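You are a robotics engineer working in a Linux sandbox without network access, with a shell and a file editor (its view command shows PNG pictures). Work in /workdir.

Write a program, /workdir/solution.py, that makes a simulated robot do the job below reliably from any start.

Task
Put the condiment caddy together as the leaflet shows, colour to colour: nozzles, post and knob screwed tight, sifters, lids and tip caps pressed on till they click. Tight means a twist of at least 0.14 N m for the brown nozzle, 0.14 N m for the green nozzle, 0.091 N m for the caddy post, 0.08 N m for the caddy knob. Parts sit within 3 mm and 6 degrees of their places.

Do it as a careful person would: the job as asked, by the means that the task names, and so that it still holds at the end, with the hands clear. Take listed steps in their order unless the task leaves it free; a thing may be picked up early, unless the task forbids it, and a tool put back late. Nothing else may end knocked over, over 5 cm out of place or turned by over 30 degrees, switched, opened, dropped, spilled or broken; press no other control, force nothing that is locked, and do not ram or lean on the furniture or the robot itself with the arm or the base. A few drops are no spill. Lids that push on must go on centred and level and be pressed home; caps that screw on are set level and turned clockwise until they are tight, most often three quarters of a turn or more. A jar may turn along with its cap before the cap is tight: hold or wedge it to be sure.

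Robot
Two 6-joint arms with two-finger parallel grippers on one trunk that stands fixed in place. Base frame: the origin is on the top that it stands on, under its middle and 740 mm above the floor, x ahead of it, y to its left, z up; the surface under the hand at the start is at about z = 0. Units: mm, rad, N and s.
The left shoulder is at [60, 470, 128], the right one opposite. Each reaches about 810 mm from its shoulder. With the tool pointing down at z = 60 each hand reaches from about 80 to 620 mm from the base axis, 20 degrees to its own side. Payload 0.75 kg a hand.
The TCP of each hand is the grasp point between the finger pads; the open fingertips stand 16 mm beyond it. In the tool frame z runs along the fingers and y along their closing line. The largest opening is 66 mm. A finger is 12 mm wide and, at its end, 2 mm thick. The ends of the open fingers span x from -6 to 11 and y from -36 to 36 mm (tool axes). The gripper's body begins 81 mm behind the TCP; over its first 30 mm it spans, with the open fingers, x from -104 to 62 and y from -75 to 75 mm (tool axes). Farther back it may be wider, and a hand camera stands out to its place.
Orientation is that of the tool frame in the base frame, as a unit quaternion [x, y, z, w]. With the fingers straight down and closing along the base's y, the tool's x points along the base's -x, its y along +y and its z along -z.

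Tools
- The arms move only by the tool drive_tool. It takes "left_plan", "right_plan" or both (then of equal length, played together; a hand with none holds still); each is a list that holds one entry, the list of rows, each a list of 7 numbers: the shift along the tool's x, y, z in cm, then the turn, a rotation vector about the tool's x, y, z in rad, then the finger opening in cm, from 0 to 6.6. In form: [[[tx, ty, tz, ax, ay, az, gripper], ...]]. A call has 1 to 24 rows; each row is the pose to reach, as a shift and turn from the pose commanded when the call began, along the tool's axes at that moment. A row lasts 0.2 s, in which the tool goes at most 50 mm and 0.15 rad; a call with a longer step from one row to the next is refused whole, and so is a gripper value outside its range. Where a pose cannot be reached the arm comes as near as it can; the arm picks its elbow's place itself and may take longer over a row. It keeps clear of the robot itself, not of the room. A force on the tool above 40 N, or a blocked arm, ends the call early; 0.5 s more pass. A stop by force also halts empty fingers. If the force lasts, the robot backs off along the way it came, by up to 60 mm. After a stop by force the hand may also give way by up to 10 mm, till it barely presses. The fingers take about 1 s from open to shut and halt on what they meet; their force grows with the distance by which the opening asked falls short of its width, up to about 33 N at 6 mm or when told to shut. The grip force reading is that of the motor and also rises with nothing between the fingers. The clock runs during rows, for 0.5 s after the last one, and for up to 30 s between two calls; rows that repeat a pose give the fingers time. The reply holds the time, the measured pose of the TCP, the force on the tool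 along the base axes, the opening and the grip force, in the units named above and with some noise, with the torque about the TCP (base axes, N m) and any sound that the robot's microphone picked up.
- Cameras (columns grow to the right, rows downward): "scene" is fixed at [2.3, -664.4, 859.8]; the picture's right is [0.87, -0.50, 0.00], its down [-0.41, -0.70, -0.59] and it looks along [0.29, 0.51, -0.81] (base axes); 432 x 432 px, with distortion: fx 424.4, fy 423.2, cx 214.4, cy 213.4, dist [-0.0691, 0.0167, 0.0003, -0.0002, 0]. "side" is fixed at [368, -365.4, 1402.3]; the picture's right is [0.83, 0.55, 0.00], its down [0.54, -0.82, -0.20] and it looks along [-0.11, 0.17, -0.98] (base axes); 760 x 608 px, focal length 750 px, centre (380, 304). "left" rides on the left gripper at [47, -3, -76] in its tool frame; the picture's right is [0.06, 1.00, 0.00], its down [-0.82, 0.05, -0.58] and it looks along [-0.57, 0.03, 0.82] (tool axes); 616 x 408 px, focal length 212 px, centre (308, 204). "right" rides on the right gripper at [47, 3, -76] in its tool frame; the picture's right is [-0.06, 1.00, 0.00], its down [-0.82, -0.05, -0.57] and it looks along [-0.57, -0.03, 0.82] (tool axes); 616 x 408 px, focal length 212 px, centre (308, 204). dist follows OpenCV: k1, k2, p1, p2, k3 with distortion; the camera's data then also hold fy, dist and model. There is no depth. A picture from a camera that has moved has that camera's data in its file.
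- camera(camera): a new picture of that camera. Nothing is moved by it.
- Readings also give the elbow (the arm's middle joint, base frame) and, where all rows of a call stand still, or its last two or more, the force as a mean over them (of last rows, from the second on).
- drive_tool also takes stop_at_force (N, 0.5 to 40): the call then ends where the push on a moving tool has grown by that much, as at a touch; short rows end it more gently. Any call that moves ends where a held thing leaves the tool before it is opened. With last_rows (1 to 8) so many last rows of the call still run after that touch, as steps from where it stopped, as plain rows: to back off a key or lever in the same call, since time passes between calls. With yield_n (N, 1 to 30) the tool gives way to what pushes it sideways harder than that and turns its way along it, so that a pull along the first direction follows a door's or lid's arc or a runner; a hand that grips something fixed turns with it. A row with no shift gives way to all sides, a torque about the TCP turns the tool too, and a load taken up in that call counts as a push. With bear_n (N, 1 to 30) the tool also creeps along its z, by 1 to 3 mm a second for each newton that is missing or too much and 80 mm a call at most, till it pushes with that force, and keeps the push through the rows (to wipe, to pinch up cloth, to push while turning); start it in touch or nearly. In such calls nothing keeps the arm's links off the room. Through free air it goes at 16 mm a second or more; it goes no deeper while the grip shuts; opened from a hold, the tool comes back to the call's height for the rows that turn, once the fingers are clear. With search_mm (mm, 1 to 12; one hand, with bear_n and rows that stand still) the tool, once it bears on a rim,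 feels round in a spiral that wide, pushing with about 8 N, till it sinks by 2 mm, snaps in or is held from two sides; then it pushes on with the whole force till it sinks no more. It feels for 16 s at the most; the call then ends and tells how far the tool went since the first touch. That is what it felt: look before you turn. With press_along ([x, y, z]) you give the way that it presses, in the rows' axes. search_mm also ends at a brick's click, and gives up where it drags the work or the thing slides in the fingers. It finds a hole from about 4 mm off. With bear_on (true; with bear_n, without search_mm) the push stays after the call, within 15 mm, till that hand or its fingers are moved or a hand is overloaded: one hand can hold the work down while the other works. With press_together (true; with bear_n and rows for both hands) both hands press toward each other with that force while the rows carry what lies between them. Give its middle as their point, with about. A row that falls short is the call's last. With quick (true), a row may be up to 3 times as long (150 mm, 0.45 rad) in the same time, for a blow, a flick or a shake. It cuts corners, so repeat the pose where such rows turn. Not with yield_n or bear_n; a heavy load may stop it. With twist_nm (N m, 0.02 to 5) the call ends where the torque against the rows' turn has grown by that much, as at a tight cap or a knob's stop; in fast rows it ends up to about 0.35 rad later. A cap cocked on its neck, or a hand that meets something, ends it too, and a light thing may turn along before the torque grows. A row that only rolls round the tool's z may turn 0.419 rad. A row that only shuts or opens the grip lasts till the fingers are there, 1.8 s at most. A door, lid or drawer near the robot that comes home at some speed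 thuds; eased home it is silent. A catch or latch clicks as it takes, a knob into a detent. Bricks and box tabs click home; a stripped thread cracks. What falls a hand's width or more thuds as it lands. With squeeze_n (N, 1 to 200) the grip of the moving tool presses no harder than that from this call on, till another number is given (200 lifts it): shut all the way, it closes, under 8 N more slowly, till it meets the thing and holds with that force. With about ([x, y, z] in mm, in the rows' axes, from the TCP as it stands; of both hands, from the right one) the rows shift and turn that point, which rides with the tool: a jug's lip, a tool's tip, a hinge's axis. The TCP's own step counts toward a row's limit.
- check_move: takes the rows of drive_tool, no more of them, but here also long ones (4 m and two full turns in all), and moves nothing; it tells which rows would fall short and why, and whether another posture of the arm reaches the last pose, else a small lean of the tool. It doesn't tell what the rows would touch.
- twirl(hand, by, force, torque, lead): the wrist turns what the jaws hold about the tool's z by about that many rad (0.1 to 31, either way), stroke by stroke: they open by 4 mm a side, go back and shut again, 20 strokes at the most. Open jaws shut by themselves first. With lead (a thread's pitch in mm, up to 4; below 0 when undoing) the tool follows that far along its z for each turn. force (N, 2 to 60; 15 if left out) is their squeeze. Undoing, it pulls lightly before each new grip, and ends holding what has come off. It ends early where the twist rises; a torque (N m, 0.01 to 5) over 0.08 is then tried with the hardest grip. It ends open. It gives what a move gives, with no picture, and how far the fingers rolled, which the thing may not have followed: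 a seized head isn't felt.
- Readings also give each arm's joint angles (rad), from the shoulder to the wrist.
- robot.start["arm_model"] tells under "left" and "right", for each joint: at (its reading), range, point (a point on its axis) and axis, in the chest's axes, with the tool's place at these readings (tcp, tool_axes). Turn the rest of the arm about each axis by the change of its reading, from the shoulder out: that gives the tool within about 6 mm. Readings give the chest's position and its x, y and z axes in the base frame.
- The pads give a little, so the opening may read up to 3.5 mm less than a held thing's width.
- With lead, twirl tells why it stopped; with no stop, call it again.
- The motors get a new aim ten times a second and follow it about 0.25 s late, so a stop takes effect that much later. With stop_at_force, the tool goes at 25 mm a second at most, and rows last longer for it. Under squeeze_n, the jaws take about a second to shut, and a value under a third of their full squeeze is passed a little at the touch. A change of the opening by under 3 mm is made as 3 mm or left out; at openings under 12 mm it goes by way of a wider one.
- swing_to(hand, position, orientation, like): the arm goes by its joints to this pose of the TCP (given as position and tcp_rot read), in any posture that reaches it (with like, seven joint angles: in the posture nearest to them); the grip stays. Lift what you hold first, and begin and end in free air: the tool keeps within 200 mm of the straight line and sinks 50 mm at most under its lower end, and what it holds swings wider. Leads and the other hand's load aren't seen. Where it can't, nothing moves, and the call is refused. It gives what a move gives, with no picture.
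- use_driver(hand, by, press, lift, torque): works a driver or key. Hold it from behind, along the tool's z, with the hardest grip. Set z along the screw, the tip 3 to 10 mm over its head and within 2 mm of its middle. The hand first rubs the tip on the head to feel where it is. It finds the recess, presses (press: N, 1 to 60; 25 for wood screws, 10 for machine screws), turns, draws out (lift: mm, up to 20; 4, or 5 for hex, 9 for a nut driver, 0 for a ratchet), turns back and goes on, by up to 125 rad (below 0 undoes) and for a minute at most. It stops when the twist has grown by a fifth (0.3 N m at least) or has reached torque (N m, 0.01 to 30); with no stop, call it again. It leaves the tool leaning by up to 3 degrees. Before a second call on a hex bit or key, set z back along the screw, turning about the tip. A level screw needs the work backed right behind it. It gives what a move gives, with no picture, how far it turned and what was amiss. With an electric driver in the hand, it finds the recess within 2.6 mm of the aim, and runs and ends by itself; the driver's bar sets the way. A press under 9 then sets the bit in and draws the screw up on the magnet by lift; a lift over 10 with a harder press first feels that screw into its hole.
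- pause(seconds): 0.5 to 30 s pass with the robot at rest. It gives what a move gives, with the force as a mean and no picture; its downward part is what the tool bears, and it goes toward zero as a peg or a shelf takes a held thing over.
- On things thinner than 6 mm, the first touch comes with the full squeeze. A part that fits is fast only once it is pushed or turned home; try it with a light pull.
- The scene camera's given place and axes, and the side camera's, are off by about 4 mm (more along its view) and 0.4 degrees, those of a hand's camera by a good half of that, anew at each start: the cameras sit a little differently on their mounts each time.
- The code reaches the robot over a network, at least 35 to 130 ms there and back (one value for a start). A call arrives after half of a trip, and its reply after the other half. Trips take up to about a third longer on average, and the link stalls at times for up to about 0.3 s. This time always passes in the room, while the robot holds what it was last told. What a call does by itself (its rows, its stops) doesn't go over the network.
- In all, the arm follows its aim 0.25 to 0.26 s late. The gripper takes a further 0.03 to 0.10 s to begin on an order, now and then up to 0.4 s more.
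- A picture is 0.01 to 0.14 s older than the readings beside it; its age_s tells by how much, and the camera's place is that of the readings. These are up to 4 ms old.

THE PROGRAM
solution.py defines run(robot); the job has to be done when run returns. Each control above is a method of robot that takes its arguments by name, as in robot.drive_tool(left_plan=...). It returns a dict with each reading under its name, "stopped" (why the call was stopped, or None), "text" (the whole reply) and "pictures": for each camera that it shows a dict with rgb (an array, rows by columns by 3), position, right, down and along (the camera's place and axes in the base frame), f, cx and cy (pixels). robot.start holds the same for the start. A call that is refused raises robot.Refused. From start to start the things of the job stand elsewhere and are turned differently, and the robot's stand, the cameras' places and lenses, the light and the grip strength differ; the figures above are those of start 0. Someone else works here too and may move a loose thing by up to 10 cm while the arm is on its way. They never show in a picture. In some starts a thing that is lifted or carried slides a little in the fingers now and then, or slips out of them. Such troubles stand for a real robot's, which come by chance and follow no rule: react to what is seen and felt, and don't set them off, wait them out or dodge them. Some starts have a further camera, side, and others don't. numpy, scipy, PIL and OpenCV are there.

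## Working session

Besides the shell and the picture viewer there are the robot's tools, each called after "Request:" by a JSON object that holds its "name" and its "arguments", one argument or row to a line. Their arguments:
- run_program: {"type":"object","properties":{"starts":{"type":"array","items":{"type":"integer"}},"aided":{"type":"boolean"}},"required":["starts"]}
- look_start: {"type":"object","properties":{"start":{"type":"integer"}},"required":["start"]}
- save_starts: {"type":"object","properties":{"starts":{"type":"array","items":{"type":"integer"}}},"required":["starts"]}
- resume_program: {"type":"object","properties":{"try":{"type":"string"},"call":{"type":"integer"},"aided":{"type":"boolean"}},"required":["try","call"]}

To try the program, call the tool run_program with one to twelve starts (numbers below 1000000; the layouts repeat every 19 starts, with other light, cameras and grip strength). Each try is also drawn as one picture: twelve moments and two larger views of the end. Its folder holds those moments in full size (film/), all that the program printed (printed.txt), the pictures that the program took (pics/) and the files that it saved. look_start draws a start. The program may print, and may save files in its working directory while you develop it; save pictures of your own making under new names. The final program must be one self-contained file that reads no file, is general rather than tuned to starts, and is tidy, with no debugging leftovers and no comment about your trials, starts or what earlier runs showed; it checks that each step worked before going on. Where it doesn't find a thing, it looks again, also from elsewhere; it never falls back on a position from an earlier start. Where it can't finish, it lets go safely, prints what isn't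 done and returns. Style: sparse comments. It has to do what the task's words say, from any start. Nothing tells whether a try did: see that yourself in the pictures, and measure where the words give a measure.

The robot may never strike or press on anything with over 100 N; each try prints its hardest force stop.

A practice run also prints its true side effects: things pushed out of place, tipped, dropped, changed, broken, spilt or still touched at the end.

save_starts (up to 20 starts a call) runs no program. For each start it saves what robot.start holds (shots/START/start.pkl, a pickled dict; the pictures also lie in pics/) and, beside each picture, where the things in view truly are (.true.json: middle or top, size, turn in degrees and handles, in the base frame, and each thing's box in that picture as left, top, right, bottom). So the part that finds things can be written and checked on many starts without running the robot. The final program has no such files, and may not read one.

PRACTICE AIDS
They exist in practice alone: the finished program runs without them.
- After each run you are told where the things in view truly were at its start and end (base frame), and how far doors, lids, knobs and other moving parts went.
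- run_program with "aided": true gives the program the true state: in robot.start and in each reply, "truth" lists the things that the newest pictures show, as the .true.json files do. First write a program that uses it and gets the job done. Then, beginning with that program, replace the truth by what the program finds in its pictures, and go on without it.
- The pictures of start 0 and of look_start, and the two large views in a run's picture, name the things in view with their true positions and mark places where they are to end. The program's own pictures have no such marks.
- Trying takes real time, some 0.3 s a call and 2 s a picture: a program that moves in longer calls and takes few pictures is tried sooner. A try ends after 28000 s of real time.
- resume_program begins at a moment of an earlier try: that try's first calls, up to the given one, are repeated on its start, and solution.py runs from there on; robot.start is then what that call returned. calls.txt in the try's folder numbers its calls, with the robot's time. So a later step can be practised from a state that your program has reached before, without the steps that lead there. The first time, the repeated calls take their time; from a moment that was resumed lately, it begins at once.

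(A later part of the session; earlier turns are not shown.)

View /workdir/v/a.png

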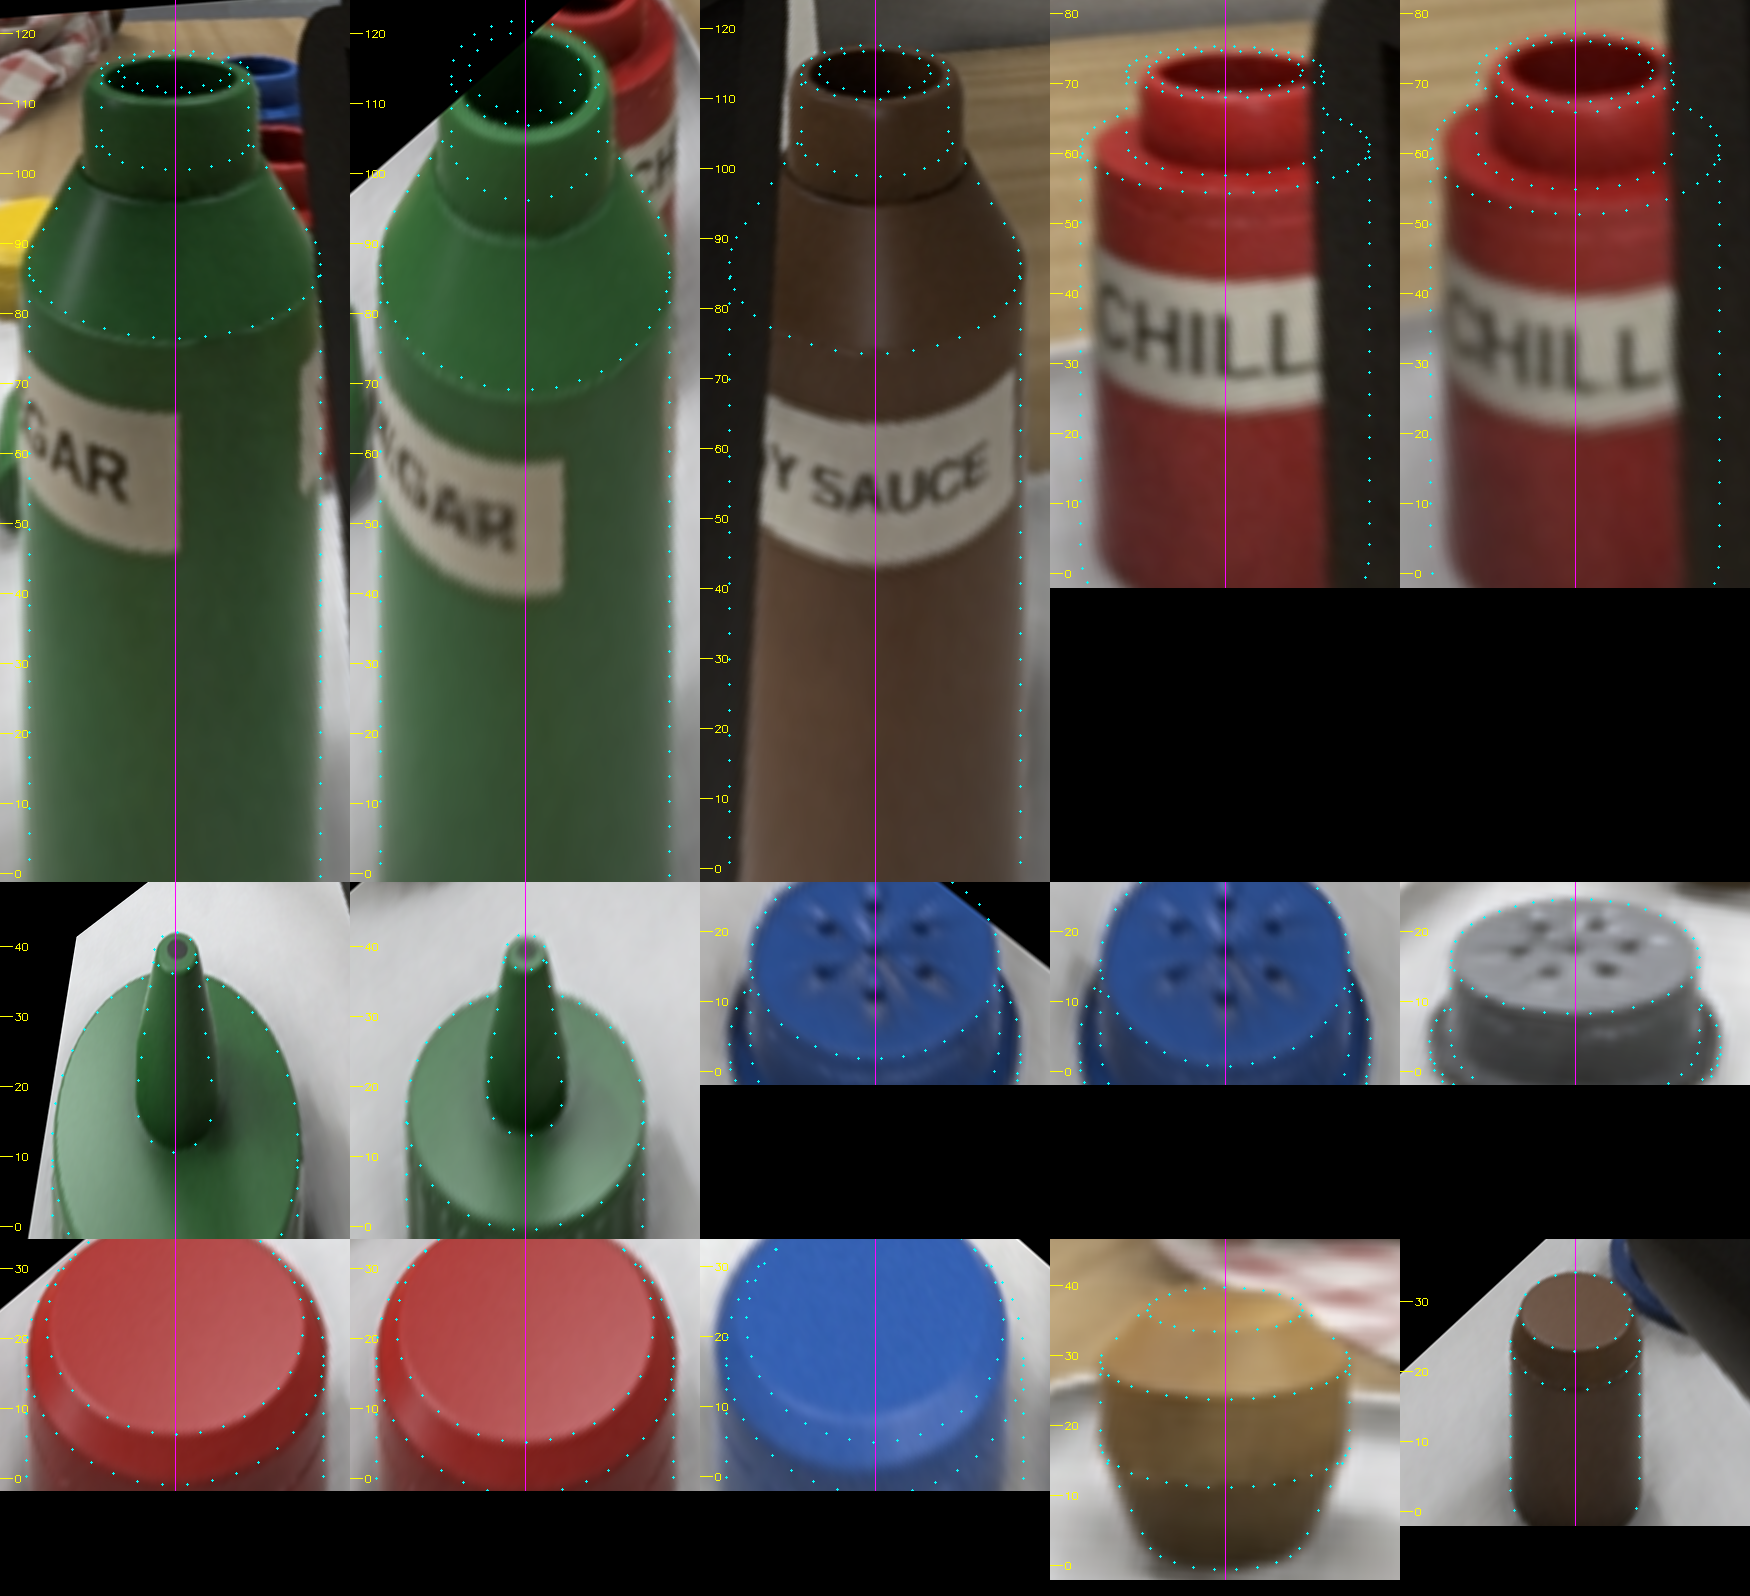

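```bash
cd /workdir; ls; wc -l src/*.py *.py; cat build.sh; cat src/a_base.py
```

```text
G.pkl
P0.pkl
P1.pkl
T0.pkl
__pycache__
build.sh
col.pkl
common.py
core.py
dev0.py
dj.py
dv.py
ex.py
exp008.py
geo.py
kin.py
mont.py
pics
runs
shots
solution.py
src
start0
t1.py
t10.py
t11.py
t12.py
t13.py
t14.py
t2.py
t3.py
t4.py
t5.py
t6.py
t7.py
t8.py
t9.py
v
   240 src/a_base.py
   302 src/b_vision.py
   166 src/c_arm.py
   207 src/d_find.py
   109 src/e_plan.py
    75 src/f_job.py
    19 common.py
  1099 core.py
    53 dev0.py
    27 dj.py
    29 dv.py
    78 ex.py
    53 exp008.py
   135 geo.py
    14 kin.py
    14 mont.py
     6 solution.py
    25 t1.py
    38 t10.py
     7 t11.py
     6 t12.py
    24 t13.py
    36 t14.py
    18 t2.py
    57 t3.py
    15 t4.py
    23 t5.py
    46 t6.py
    30 t7.py
    30 t8.py
    38 t9.py
  3019 total
#!/bin/bash
cd /workdir; cat src/[a-z]_*.py > core.py
"""Puts the condiment caddy together as its leaflet shows.

Units are mm, rad and N. The hand cameras track every thing by its outline; one Kalman
filter holds the things' poses together with the errors of the arms' readings.
"""
import cv2
import numpy as np
from scipy.spatial.transform import Rotation

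EYE = np.eye(3)
UP = EYE[2]
DOWN = np.diag([-1.0, 1.0, -1.0])
TURN = 2 * np.pi


class Trouble(Exception):
    """A step did not work out and may be tried again."""


def rot(w):
    return cv2.Rodrigues(np.asarray(w, float))[0]


def rotvec(R):
    return Rotation.from_matrix(R).as_rotvec()


def norm(v):
    return np.linalg.norm(v, axis=-1)


def unit(v):
    return v / (norm(v)[..., None] + 1e-12)


def heading(a):
    return np.stack([np.cos(a), np.sin(a), 0 * a], -1)


def between(a, b):
    """The smallest rotation that takes direction a to direction b."""
    axis = np.cross(a, b)
    return rot(unit(axis) * np.arctan2(norm(axis), a @ b))


def tool(yaw, lean=0.0):
    """Fingers down, turned by yaw and leaning about their closing line."""
    return rot(UP * yaw) @ rot([0, -lean, 0]) @ DOWN


# ---------------------------------------------------------------- the things

RINGS = ('red', 'brown', 'green', 'yellow', 'blue', 'grey')
RING_CENTRES = 60 * heading(np.arange(6) * TURN / 6)
DECK = 16.0
TRAY_HALF, TRAY_CORNER, TRAY_RIM, TRAY_FLOOR = np.array([118.0, 150.3]), 25.0, 11.1, 4.0

# Outlines as (radius, height), from the foot outward, up and inward.
PROFILES = {name: np.array(points, float) for name, points in {
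    'shaker': [(0, 0), (20.5, 0), (20.5, 57.7), (14, 57.7), (14, 68), (11, 68), (11, 20)],
    'cruet': [(0, 0), (20.5, 0), (20.5, 84.3), (10.5, 100), (10.5, 110), (8, 110), (8, 60)],
    'sifter': [(0, 0), (20.7, 0), (20.7, 1), (17.7, 1), (17.7, 13), (0, 13)],
    'lid': [(0, 0), (21, 0), (21, 16.6), (18.2, 20), (0, 20)],
    'nozzle': [(0, 0), (16.8, 0), (16.8, 14.4), (5.4, 14.4), (2.9, 35), (0, 35)],
    'tip cap': [(6, 15), (6, 0), (9.2, 0), (9.2, 21), (7.8, 25), (0, 25)],
    'post': [(0, 0), (7.5, 0), (7.5, 155), (3, 155), (3, 167), (0, 167)],
    'knob': [(0, 0), (11.1, 0), (17.8, 13.8), (17.8, 25.6), (11.1, 32.7), (0, 32.7)],
    'socket': [(12, 0), (12, 35), (9.5, 35), (9.5, 0)],
    'caddy': [(0, 0), (91.8, 0), (91.8, 15.6), (0, 15.6)],
    'stud': [(2.8, 15.6), (2.8, 25), (0, 25)],
    'ring': [(26, 15.6), (26, 32), (22.9, 32), (22.9, 15.6)],
}.items()}

# Ranges of hue (degrees), saturation and value against the trays' white.
COLOURS = {
    'red': ((-14, 13), (0.3, 2), (0.2, 2)),
    'brown': ((14, 31), (0.22, 2), (0.12, 0.76)),
    'wood': ((29, 41), (0.28, 2), (0.35, 2)),
    'yellow': ((42, 62), (0.4, 2), (0.35, 2)),
    'green': ((75, 160), (0.2, 2), (0.12, 2)),
    'blue': ((200, 245), (0.2, 2), (0.15, 2)),
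    'grey': ((-99, 399), (-1, 0.17), (0.25, 0.82)),
    'steel': ((-99, 399), (-1, 0.3), (0.2, 2)),
    'white': ((-99, 399), (-1, 0.15), (0.62, 2)),
}

# One finger's outline in the tool frame, its y counted from the pad's face.
FINGER = np.array([(16, 21.2, -24), (8.76, 0.06, 16.76), (-1.23, -0.17, 16.23), (-16.7, 4.25, -24)])


def likeness(rgb, colour):
    """How well white-balanced pixels match a colour, from 0 to 1."""
    hsv = cv2.cvtColor(np.ascontiguousarray(rgb, np.float32), cv2.COLOR_RGB2HSV)
    hsv[..., 0] = (hsv[..., 0] + 60) % 360 - 60
    if colour == 'grey':
        hsv[..., 2] -= 4 * np.clip(rgb[..., 2] - rgb[..., 0] - 0.01, 0, 0.05) * (hsv[..., 2] > 0.6)
    out = 1.0
    for i, ((lo, hi), soft) in enumerate(zip(COLOURS[colour], (4, 0.1, 0.14))):
        out = out * np.clip(0.5 + np.minimum(hsv[..., i] - lo, hi - hsv[..., i]) / soft, 0, 1)
    return out


def turned_edges(profile, eye, step):
    """Points on the edges of a solid of revolution that face an eye.

    Gives places, tangents, outward directions and whether the outline runs there.
    """
    r, z = profile.T
    sides = np.diff(profile, axis=0)
    normals = unit(sides[:, ::-1] * [1, -1])
    out = []
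    for j in np.flatnonzero(r[1:-1] > 0) + 1:
        count = int(np.clip(TURN * r[j] / step, 8, 70))
        e = heading(np.arange(count) * TURN / count)
        X = r[j] * e + z[j] * UP
        n1, n2 = (n[0] * e + n[1] * UP for n in normals[j - 1:j + 1])
        f1, f2 = (((eye - X) * n).sum(1) > 0 for n in (n1, n2))
        out.append([a[f1 | f2] for a in (X, np.cross(UP, e), unit(n1 + n2), f1 ^ f2)])
    for j in np.flatnonzero(sides[:, 1] > 0):
        cos = (r[j] + sides[j, 0] / sides[j, 1] * (eye[2] - z[j])) / (norm(eye[:2]) + 1e-9)
        count = min(int(sides[j, 1] / step), 24)
        if abs(cos) < 1 and count:
            t = (np.arange(count)[:, None] + 0.5) / count
            for sign in (-1, 1):
                e = heading(np.arctan2(eye[1], eye[0]) + sign * np.arccos(cos))
                along = sides[j, 0] * e + sides[j, 1] * UP
                out.append([r[j] * e + z[j] * UP + t * along, unit(along) + 0 * t, e + 0 * t, t[:, 0] > 0])
    return [np.concatenate(a) for a in zip(*out)]


def line_edges(corners, outward, step):
    """The same for straight edges."""
    out = []
    for (a, b), n in zip(corners, outward):
        count = max(int(norm(b - a) / step), 2)
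        t = (np.arange(count)[:, None] + 0.5) / count
        out.append([a + t * (b - a), unit(b - a) + 0 * t, n + 0 * t, t[:, 0] > 0])
    return [np.concatenate(a) for a in zip(*out)]


def cuts(profile, X, eye):
    """Which of the lines from points X to the eye cut a solid of revolution."""
    d = eye - X
    (r0, z0), (r1, z1) = profile[:-1].T[:, :, None], profile[1:].T[:, :, None]
    z1 = np.where(z1 == z0, z0 + 0.02, z1)
    slope = (r1 - r0) / (z1 - z0)
    u, v = r0 + slope * (X[:, 2] - z0), slope * d[:, 2]
    a = (d[:, :2] ** 2).sum(1) - v * v
    b = (X[:, :2] * d[:, :2]).sum(1) - u * v
    square = b * b - a * ((X[:, :2] ** 2).sum(1) - u * u)
    root = np.sqrt(np.maximum(square, 0))
    t = np.array([-b - root, -b + root]) / np.where(a == 0, 1e-9, a)
    h = X[:, 2] + t * d[:, 2]
    return ((square > 0) & (t > 0) & (t < 1) & ((h - z0) * (h - z1) <= 0)).any((0, 1))


class Thing:
    """A rigid thing; its pose is in the base frame, or in the tool frame while it is held."""

    def __init__(self, kind, colour, p=None, R=EYE):
        self.kind, self.colour, self.R = kind, colour, R
        self.p = None if p is None else np.array(p, float)
        self.name = f'{colour} {kind}' if colour in RINGS else kind
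        self.hand = self.slot = self.support = None
        self.seated = False
        self.pieces = [(PROFILES[kind], np.zeros(3), colour)] if kind in PROFILES else []
        self.radius, self.height = PROFILES[kind].max(0) if self.pieces else (norm(TRAY_HALF), TRAY_RIM)
        if kind == 'caddy':
            self.pieces.append((PROFILES['stud'], np.zeros(3), 'steel'))
            self.pieces += [(PROFILES['ring'], c, name) for c, name in zip(RING_CENTRES, RINGS)]
            self.height = 32.0
        self.extent = np.hypot(self.radius, self.height / 2)

    def pose(self):
        if self.hand is None:
            return self.p, self.R
        p, R = self.hand.pose()
        return p + R @ self.p, R @ self.R

    def middle(self):
        p, R = self.pose()
        return p + R[:, 2] * self.height / 2

    def edges(self, eye, step):
        """Edge points in the thing's own frame, each with its colour."""
        if self.kind == 'tray':
            ends = [(s * TRAY_HALF[i] * EYE[i] + TRAY_RIM * UP, (TRAY_HALF[1 - i] - TRAY_CORNER) * EYE[1 - i], s * EYE[i])
                    for i in (0, 1) for s in (-1, 1)]
            groups = [(line_edges([(m - h, m + h) for m, h, _ in ends], [e[2] for e in ends], 2 * step), 0, 'white')]
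        elif self.kind == 'fingers':
            fingers = self.hand.finger_outlines()
            groups = [(line_edges([f[i:i + 2] for f in fingers for i in range(3)],
                                  [n for s in (-1, 1) for n in (EYE[0], UP, -s * EYE[1])], step), 0, None)]
        else:
            groups = [(turned_edges(shape, eye - at, step), at, colour) for shape, at, colour in self.pieces]
        rows = [(X + at, T, N, outline, np.full(len(X), colour, object)) for (X, T, N, outline), at, colour in groups]
        return [np.concatenate(a) for a in zip(*rows)]

    def hides(self, X, eye):
        p, R = self.pose()
        line = unit(X - eye)
        offset = self.middle() - eye
        near = norm(offset - (line @ offset)[:, None] * line) < self.extent
        out = np.zeros(len(X), bool)
        if near.any():
            for shape, at, _ in self.pieces:
                out[near] |= cuts(shape, (X[near] - p) @ R - at, (eye - p) @ R - at)
        return out


# ---------------------------------------------------------------- the arms' geometry

AXES = EYE[[2, 1, 1, 0, 1, 0]]
LINKS = np.array([(0, 0, 0), (59.55, 0, 300), (300, 0, 0), (0, 0, 0), (0, 0, 0), (199.7, 0, 0)])
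FLANGE = np.array([(0, 0, 1.0), (0, 1, 0), (-1, 0, 0)])
RANGES = np.array([(-3.05, -1.815, 0.035, -3.05, -1.83, -3.05), (3.05, 1.22, 3.107, 3.05, 2.199, 3.05)])


def forward(q):
    """The tool's pose and the joints' axes and places, from the shoulder."""
    p, R, axes, places = np.zeros(3), EYE, [], []
    for axis, link, angle in zip(AXES, LINKS, q - np.eye(6)[2] * np.pi / 2):
        axes.append(R @ axis)
        places.append(p)
        R = R @ rot(axis * angle)
        p = p + R @ link
    return p, R @ FLANGE, np.array(axes), np.array(places)


def inverse(p, R):
    """Joint angles for a pose, with the elbow up; the arm is stretched if it is too far."""
    wrist = p - LINKS[5, 0] * R[:, 2]
    upper, lower, kink = norm(LINKS[1]), LINKS[2, 0], np.arctan2(LINKS[1, 0], LINKS[1, 2])
    bend = np.arccos(np.clip((wrist @ wrist - upper ** 2 - lower ** 2) / (2 * upper * lower), -1, 1))
    q1 = np.arctan2(wrist[1], wrist[0])
    q2 = np.arctan2(norm(wrist[:2]), wrist[2]) - np.arctan2(lower * np.sin(bend), upper + lower * np.cos(bend)) - kink
    q3 = bend + kink
    W = (rot(UP * q1) @ rot([0, q2 + q3 - np.pi / 2, 0])).T @ R @ FLANGE.T
    return np.array([q1, q2, q3, np.arctan2(W[1, 0], -W[2, 0]), np.arccos(np.clip(W[0, 0], -1, 1)),
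                     np.arctan2(W[0, 1], W[0, 2])])
```

```bash
cd /workdir; cat src/b_vision.py
```

```text
# ---------------------------------------------------------------- seeing

class Picture:
    """A hand camera's picture, with the joint readings that belong to it."""

    def __init__(self, arm, data):
        self.arm, self.f = arm, data['f']
        self.centre = np.array([data['cx'], data['cy']]) - 0.5
        place, axes = camera_pose(data)
        R = axes @ arm.mount[1].T
        self.q = inverse(place - R @ arm.mount[0] - arm.shoulder, R)
        self.rgb = cv2.GaussianBlur(data['rgb'].astype(np.float32), (0, 0), 0.6)
        self.size = np.array(self.rgb.shape[1::-1])
        self.shift = np.zeros(6)
        self.fingers = arm.finger_outlines()
        self.mask()
        self.balance()

    def mask(self):
        """Marks where the fingers leave the view free."""
        self.free = np.ones(self.rgb.shape[:2], np.uint8)
        place, axes = self.arm.camera_in_tool()
        for sign, finger in zip((-1, 1), self.fingers):
            uv = self.pixels((finger - place) @ axes)
            far = [uv[3] + 3 * (uv[3] - uv[2]), (self.centre[0] + sign * 2000, 2000), uv[0] + (sign * 400, 10)]
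            cv2.fillPoly(self.free, [np.vstack([uv, far]).round().astype(np.int32)], 0)
        self.free = cv2.erode(self.free, np.ones((7, 7)))

    def balance(self):
        """Scales the colours so that the trays are white and of value 1."""
        rgb = self.rgb[::3, ::3][self.free[::3, ::3] > 0] + 1
        pale = rgb[rgb.min(1) > 0.8 * rgb.max(1)]
        pale = pale[pale.min(1) > 0.8 * np.percentile(rgb.max(1), 70)]
        if len(pale) > 500 and len(self.arm.casts) < 5:
            pale = pale[pale[:, 2] >= np.median(pale[:, 2])]
            self.arm.casts.append(np.median(pale / pale.mean(1, keepdims=True), 0))
        cast = np.median(self.arm.casts, 0) if self.arm.casts else np.ones(3)
        level = np.percentile((rgb / cast).max(1), 88)
        self.plain = (self.rgb / (cast * level)).astype(np.float32)

    def pose(self):
        p, R = self.arm.pose(self.q)
        place, axes = self.arm.camera_in_tool()
        return p + R @ place + self.shift[:3], rot(self.shift[3:]) @ R @ axes

    def pixels(self, local):
        return self.f * local[..., :2] / np.maximum(local[..., 2:], 1) + self.centre

    def project(self, X):
        eye, axes = self.pose()
        return self.pixels((X - eye) @ axes)

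    def shows(self, uv):
        return sample(self.free, uv, cv2.INTER_NEAREST) > 0


def camera_pose(data):
    u, _, v = np.linalg.svd(np.array([data['right'], data['down'], data['along']], float).T)
    return np.array(data['position'], float), u @ v


def sample(image, uv, how=cv2.INTER_LINEAR, outside=0.0):
    grid = np.ascontiguousarray(uv, np.float32)
    out = cv2.remap(image, grid.reshape(-1, 1 if grid.ndim < 3 else grid.shape[-2], 2), None, how, borderValue=outside)
    return out.reshape(grid.shape[:-1] + image.shape[2:])


class Edges:
    """The edges that a picture shows near those expected of a thing at a pose."""

    def __init__(self, pic, thing, p, R, others, spread):
        eye, axes = pic.pose()
        step = 3.2 * max(norm(p + R[:, 2] * thing.height / 2 - eye), 70) / pic.f
        X, T, N, outline, colours = thing.edges((eye - p) @ R, step)
        keep = np.ones(len(X), bool)
        for shape, at, _ in thing.pieces:
            keep &= ~cuts(shape, X + 0.2 * N - at, (eye - p) @ R - at)
        X, T, N = p + X @ R.T, T @ R.T, N @ R.T
        local = (X - eye) @ axes
        uv = pic.pixels(local)
        keep &= (local[:, 2] > 25) & (uv > 4).all(1) & (uv < pic.size - 5).all(1)
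        if thing.kind != 'fingers':
            keep &= pic.shows(uv)
            for other in others:
                if keep.any():
                    keep[keep] = ~other.hides((X + 0.3 * N)[keep], eye)
        X, T, N, outline, colours, local, uv = (a[keep] for a in (X, T, N, outline, colours, local, uv))
        self.count, self.uv, self.outline = len(X), uv, outline
        if self.count < 10:
            return
        across = np.cross(T, X - eye)
        across *= np.sign((across * N).sum(1) + 1e-9)[:, None]
        normal = (across @ axes)[:, :2]
        across *= (pic.f / local[:, 2] / (norm(normal) + 1e-9))[:, None]
        normal = unit(normal)
        self.J = np.c_[across, np.cross(X - p, across)]
        self.spread = np.sqrt(((self.J @ spread) * self.J).sum(1).max())
        reach = np.clip(np.ceil(2.5 * self.spread), 3, 16)
        s = np.arange(-reach - 2.5, reach + 2.6, 0.5)
        line = uv[:, None] + normal[:, None] * s[:, None]
        rgb = sum(sample(pic.plain, line + k * normal[:, None, ::-1] * [1, -1], cv2.INTER_CUBIC) for k in (-1, 0, 1)) / 3
        r, g, b = np.moveaxis(rgb[:, 5:-3] - rgb[:, 3:-5], 2, 0)
        slope = np.sqrt(((r + g + b) / 3) ** 2 + (r - g) ** 2 + ((r + g) / 2 - b) ** 2)
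        before, mid, after = slope[:, :-2], slope[:, 1:-1], slope[:, 2:]
        weight = (mid >= before) * (mid > after) * mid ** 2 / (mid ** 2 + 0.03 ** 2)
        favour = 0.6 + 0.4 * mid / (mid + 0.08)
        for colour in set(colours) - {None}:
            mine = colours == colour
            like = likeness(rgb[mine], colour)
            weight[mine] *= np.where(outline[mine, None], 0.15 + 0.85 * np.maximum(like[:, :-10], like[:, 2:-8]), 0.7)
            favour[mine] *= np.where(outline[mine, None], 1 - 0.5 * like[:, 9:-1], 1)
        place = s[5:-5] + 0.25 * np.clip((after - before) / np.maximum(2 * mid - before - after, 1e-9), -1, 1)
        best = np.argsort(-weight * favour, 1)[:, :int(2 + reach // 3)]
        self.place, self.weight, self.favour = (np.take_along_axis(a, best, 1) for a in (place, weight * favour, favour))

    def match(self, shifts, blur):
        miss = (shifts @ self.J.T)[..., None] - self.place
        return self.weight / (1 + 0.5 * (miss / blur) ** 2) ** 2

    def settle(self, shift, prior, origin, blurs):
        """Pulls a pose shift onto the edges; gives it with the edges' information on it."""
        for blur in blurs:
            fit = self.match(shift, blur)
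            pick = fit.argmax(1)[:, None]
            w, place = np.take_along_axis(fit, pick, 1)[:, 0], np.take_along_axis(self.place, pick, 1)[:, 0]
            w = w / (0.6 + blur ** 2)
            info, pull = self.J.T @ (self.J * w[:, None]), self.J.T @ (w * place)
            shift = origin + prior @ np.linalg.solve(np.eye(6) + info @ prior, pull - info @ origin)
        return shift, info, pull

    def search(self, prior):
        """The best shift among many that are drawn from the prior."""
        size, axes = np.linalg.eigh(prior)
        draws = DRAWS[:60 if self.spread < 1.5 else None]
        shifts = (draws * np.sqrt(np.maximum(size, 0))) @ axes.T
        blur = max(0.9, self.spread / 4)
        scores = self.match(shifts, blur).max(2).sum(1) - 0.5 * (draws ** 2).sum(1)
        inverse_prior = np.linalg.inv(prior + 1e-9 * np.eye(6))
        tries = [self.settle(shifts[i], prior, np.zeros(6), np.geomspace(blur, 0.6, 6))[0]
                 for i in np.argsort(-scores)[:3 if self.spread < 1.5 else 8]]
        return max(tries, key=lambda x: self.match(x, 0.6).max(1).sum() - 0.5 * x @ inverse_prior @ x)

    def quality(self, shift):
        share = np.where(self.outline, 1.0, 0.4)
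        return (self.match(shift, 0.9) / self.favour).max(1) @ share / share.sum()


DRAWS = np.random.default_rng(1).normal(size=(900, 6)) * np.linspace(0, 1.3, 900)[:, None] ** 0.25


def spread(xy, z, tilt, yaw=1e-4):
    return np.diag(np.square([xy, xy, z, tilt, tilt, yaw]))


class World:
    """The filter. Its state: 18 errors for each arm, 6 for the picture in work, 6 for each thing."""

    ARM = np.diag(np.square([0.05] * 6 + [6] * 3 + [0.006] * 3 + [2.5] * 3 + [0.006] * 3))
    PICTURE = slice(36, 42)

    def __init__(self, arms):
        self.arms, self.things = arms, []
        self.P = np.zeros((42, 42))
        self.P[:18, :18] = self.P[18:36, 18:36] = self.ARM

    def save(self):
        return self.P.copy(), [arm.errors.copy() for arm in self.arms], [(t, t.p, t.R) for t in self.things]

    def restore(self, saved):
        P, errors, poses = saved
        self.P[:len(P), :len(P)] = P
        for arm, values in zip(self.arms, errors):
            arm.errors = values
        self.things = [thing for thing, _, _ in poses]
        for thing, p, R in poses:
            thing.p, thing.R = p, R

    def forget(self, slot, cov):
        self.P[slot] = 0
        self.P[:, slot] = 0
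        self.P[slot, slot] = cov

    def put(self, thing, p, R, cov, hand=None):
        """Starts tracking a thing anew at a pose."""
        if thing.slot is None:
            thing.slot = slice(len(self.P), len(self.P) + 6)
            self.P = np.pad(self.P, (0, 6))
        if thing not in self.things:
            self.things.append(thing)
        thing.p, thing.R, thing.hand = np.array(p, float), R, hand
        self.forget(thing.slot, cov)

    def mount(self, thing, base, offset, cov):
        """Starts tracking a thing that stands on another, at an offset in that one's frame."""
        self.put(thing, base.p + base.R @ offset, base.R, cov)
        A = carry(thing.p - base.p)
        self.P[thing.slot] = A @ self.P[base.slot]
        self.P[:, thing.slot] = self.P[:, base.slot] @ A.T
        self.P[thing.slot, thing.slot] += cov
        thing.support = base

    def lose(self, thing):
        if thing in self.things:
            self.things.remove(thing)
        thing.hand = thing.support = None
        thing.seated = False

    def borne(self, base):
        """A thing and all that stands on it."""
        return [base] + [t for child in self.things if child.support is base for t in self.borne(child)]

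    def stir(self, base, cov):
        """Allows for a thing having moved, together with what it bears."""
        A = np.zeros((len(self.P), 6))
        for thing in self.borne(base):
            A[thing.slot] = carry(thing.p - base.p)
        self.P += A @ cov @ A.T

    def gain(self, pic, thing, p):
        """How the state moves a thing at p against a picture's camera."""
        arm = pic.arm
        tip, R = arm.pose(pic.q)
        eye = pic.pose()[0]
        G = np.zeros((6, len(self.P)))

        def rigid(axes, pivot):
            return np.block([[axes, np.cross(axes.T, p - pivot).T], [0 * EYE, axes]])

        G[:, arm.slot.start + 12:arm.slot.stop] = -rigid(R, eye)
        if thing.hand is None:
            axes, places = arm.joints(pic.q)
            G[:, arm.slot.start:arm.slot.start + 6] = -np.c_[np.cross(axes, p - places), axes].T
            G[:, arm.slot.start + 6:arm.slot.start + 12] = -rigid(EYE, arm.shoulder)
            G[:, self.PICTURE] = -rigid(EYE, eye)
        if thing.slot:
            G[:, thing.slot] = np.eye(6) if thing.hand is None else np.kron(np.eye(2), R)
        return G

    def update(self, pic, G, info, pull):
        PG = self.P @ G.T
        K = PG @ np.linalg.inv(np.eye(len(G)) + info @ G @ PG)
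        step = K @ pull
        self.P -= K @ info @ PG.T
        self.P = (self.P + self.P.T) / 2
        pic.shift += step[self.PICTURE]
        for arm in self.arms:
            arm.errors += step[arm.slot]
        for thing in self.things:
            thing.p, thing.R = thing.p + step[thing.slot][:3], rot(step[thing.slot][3:]) @ thing.R

    def pose_in(self, pic, thing):
        """A thing's pose; one in the camera's own hand keeps its place against that camera."""
        if thing.hand is not pic.arm:
            return thing.pose()
        eye, axes = pic.pose()
        place, mount = pic.arm.camera_in_tool()
        R = axes @ mount.T
        return eye + R @ (thing.p - place), R @ thing.R

    def fit(self, pic, thing, p, R, prior):
        """Fits a thing to a picture: quality, number of edge points, shift, information and pull."""
        others = [t for t in self.things if t is not thing and t.pieces]
        edges = Edges(pic, thing, p, R, others, prior)
        if edges.count < 10:
            return None
        first = edges.search(prior)
        edges = Edges(pic, thing, p + first[:3], rot(first[3:]) @ R, others, 0 * prior)
        if edges.count < 10:
            return None
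        shift, info, pull = edges.settle(np.zeros(6), prior, -first, (0.9, 0.7, 0.6, 0.6))
        floor = np.linalg.inv(np.eye(6) + info @ spread(0.12, 0.2, 0.12 / thing.extent, 0.12 / thing.extent))
        return edges.quality(shift), edges.count, first + shift, floor @ info, floor @ (pull + info @ first)

    def track(self, pic, thing):
        """Updates the state from one thing; gives how well it was seen, or None if it is not in view."""
        p, R = self.pose_in(pic, thing)
        G = self.gain(pic, thing, p)
        fit = self.fit(pic, thing, p, R, G @ self.P @ G.T)
        if fit is None:
            return None
        quality, count, _, info, pull = fit
        if quality > 0.42 + 2 / count:
            self.update(pic, G, info, pull)
        return quality if count >= 25 else None

    def begin(self, pic):
        pic.shift[:] = 0
        self.forget(self.PICTURE, spread(0.35, 0.35, 0.0018, 0.0018))

    def observe(self, pic):
        """Tracks all things in a picture, the large ones first."""
        self.begin(pic)
        things = [t for t in self.things if t.hand in (None, pic.arm)]
        things.sort(key=lambda t: (t.kind != 'caddy', t.kind != 'tray', np.trace(self.P[t.slot, t.slot])))
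        return {thing: self.track(pic, thing) for thing in things}


def carry(lever):
    """How a small rigid motion shows at a point that is a lever away."""
    return np.block([[EYE, np.cross(EYE, lever).T], [0 * EYE, EYE]])
```

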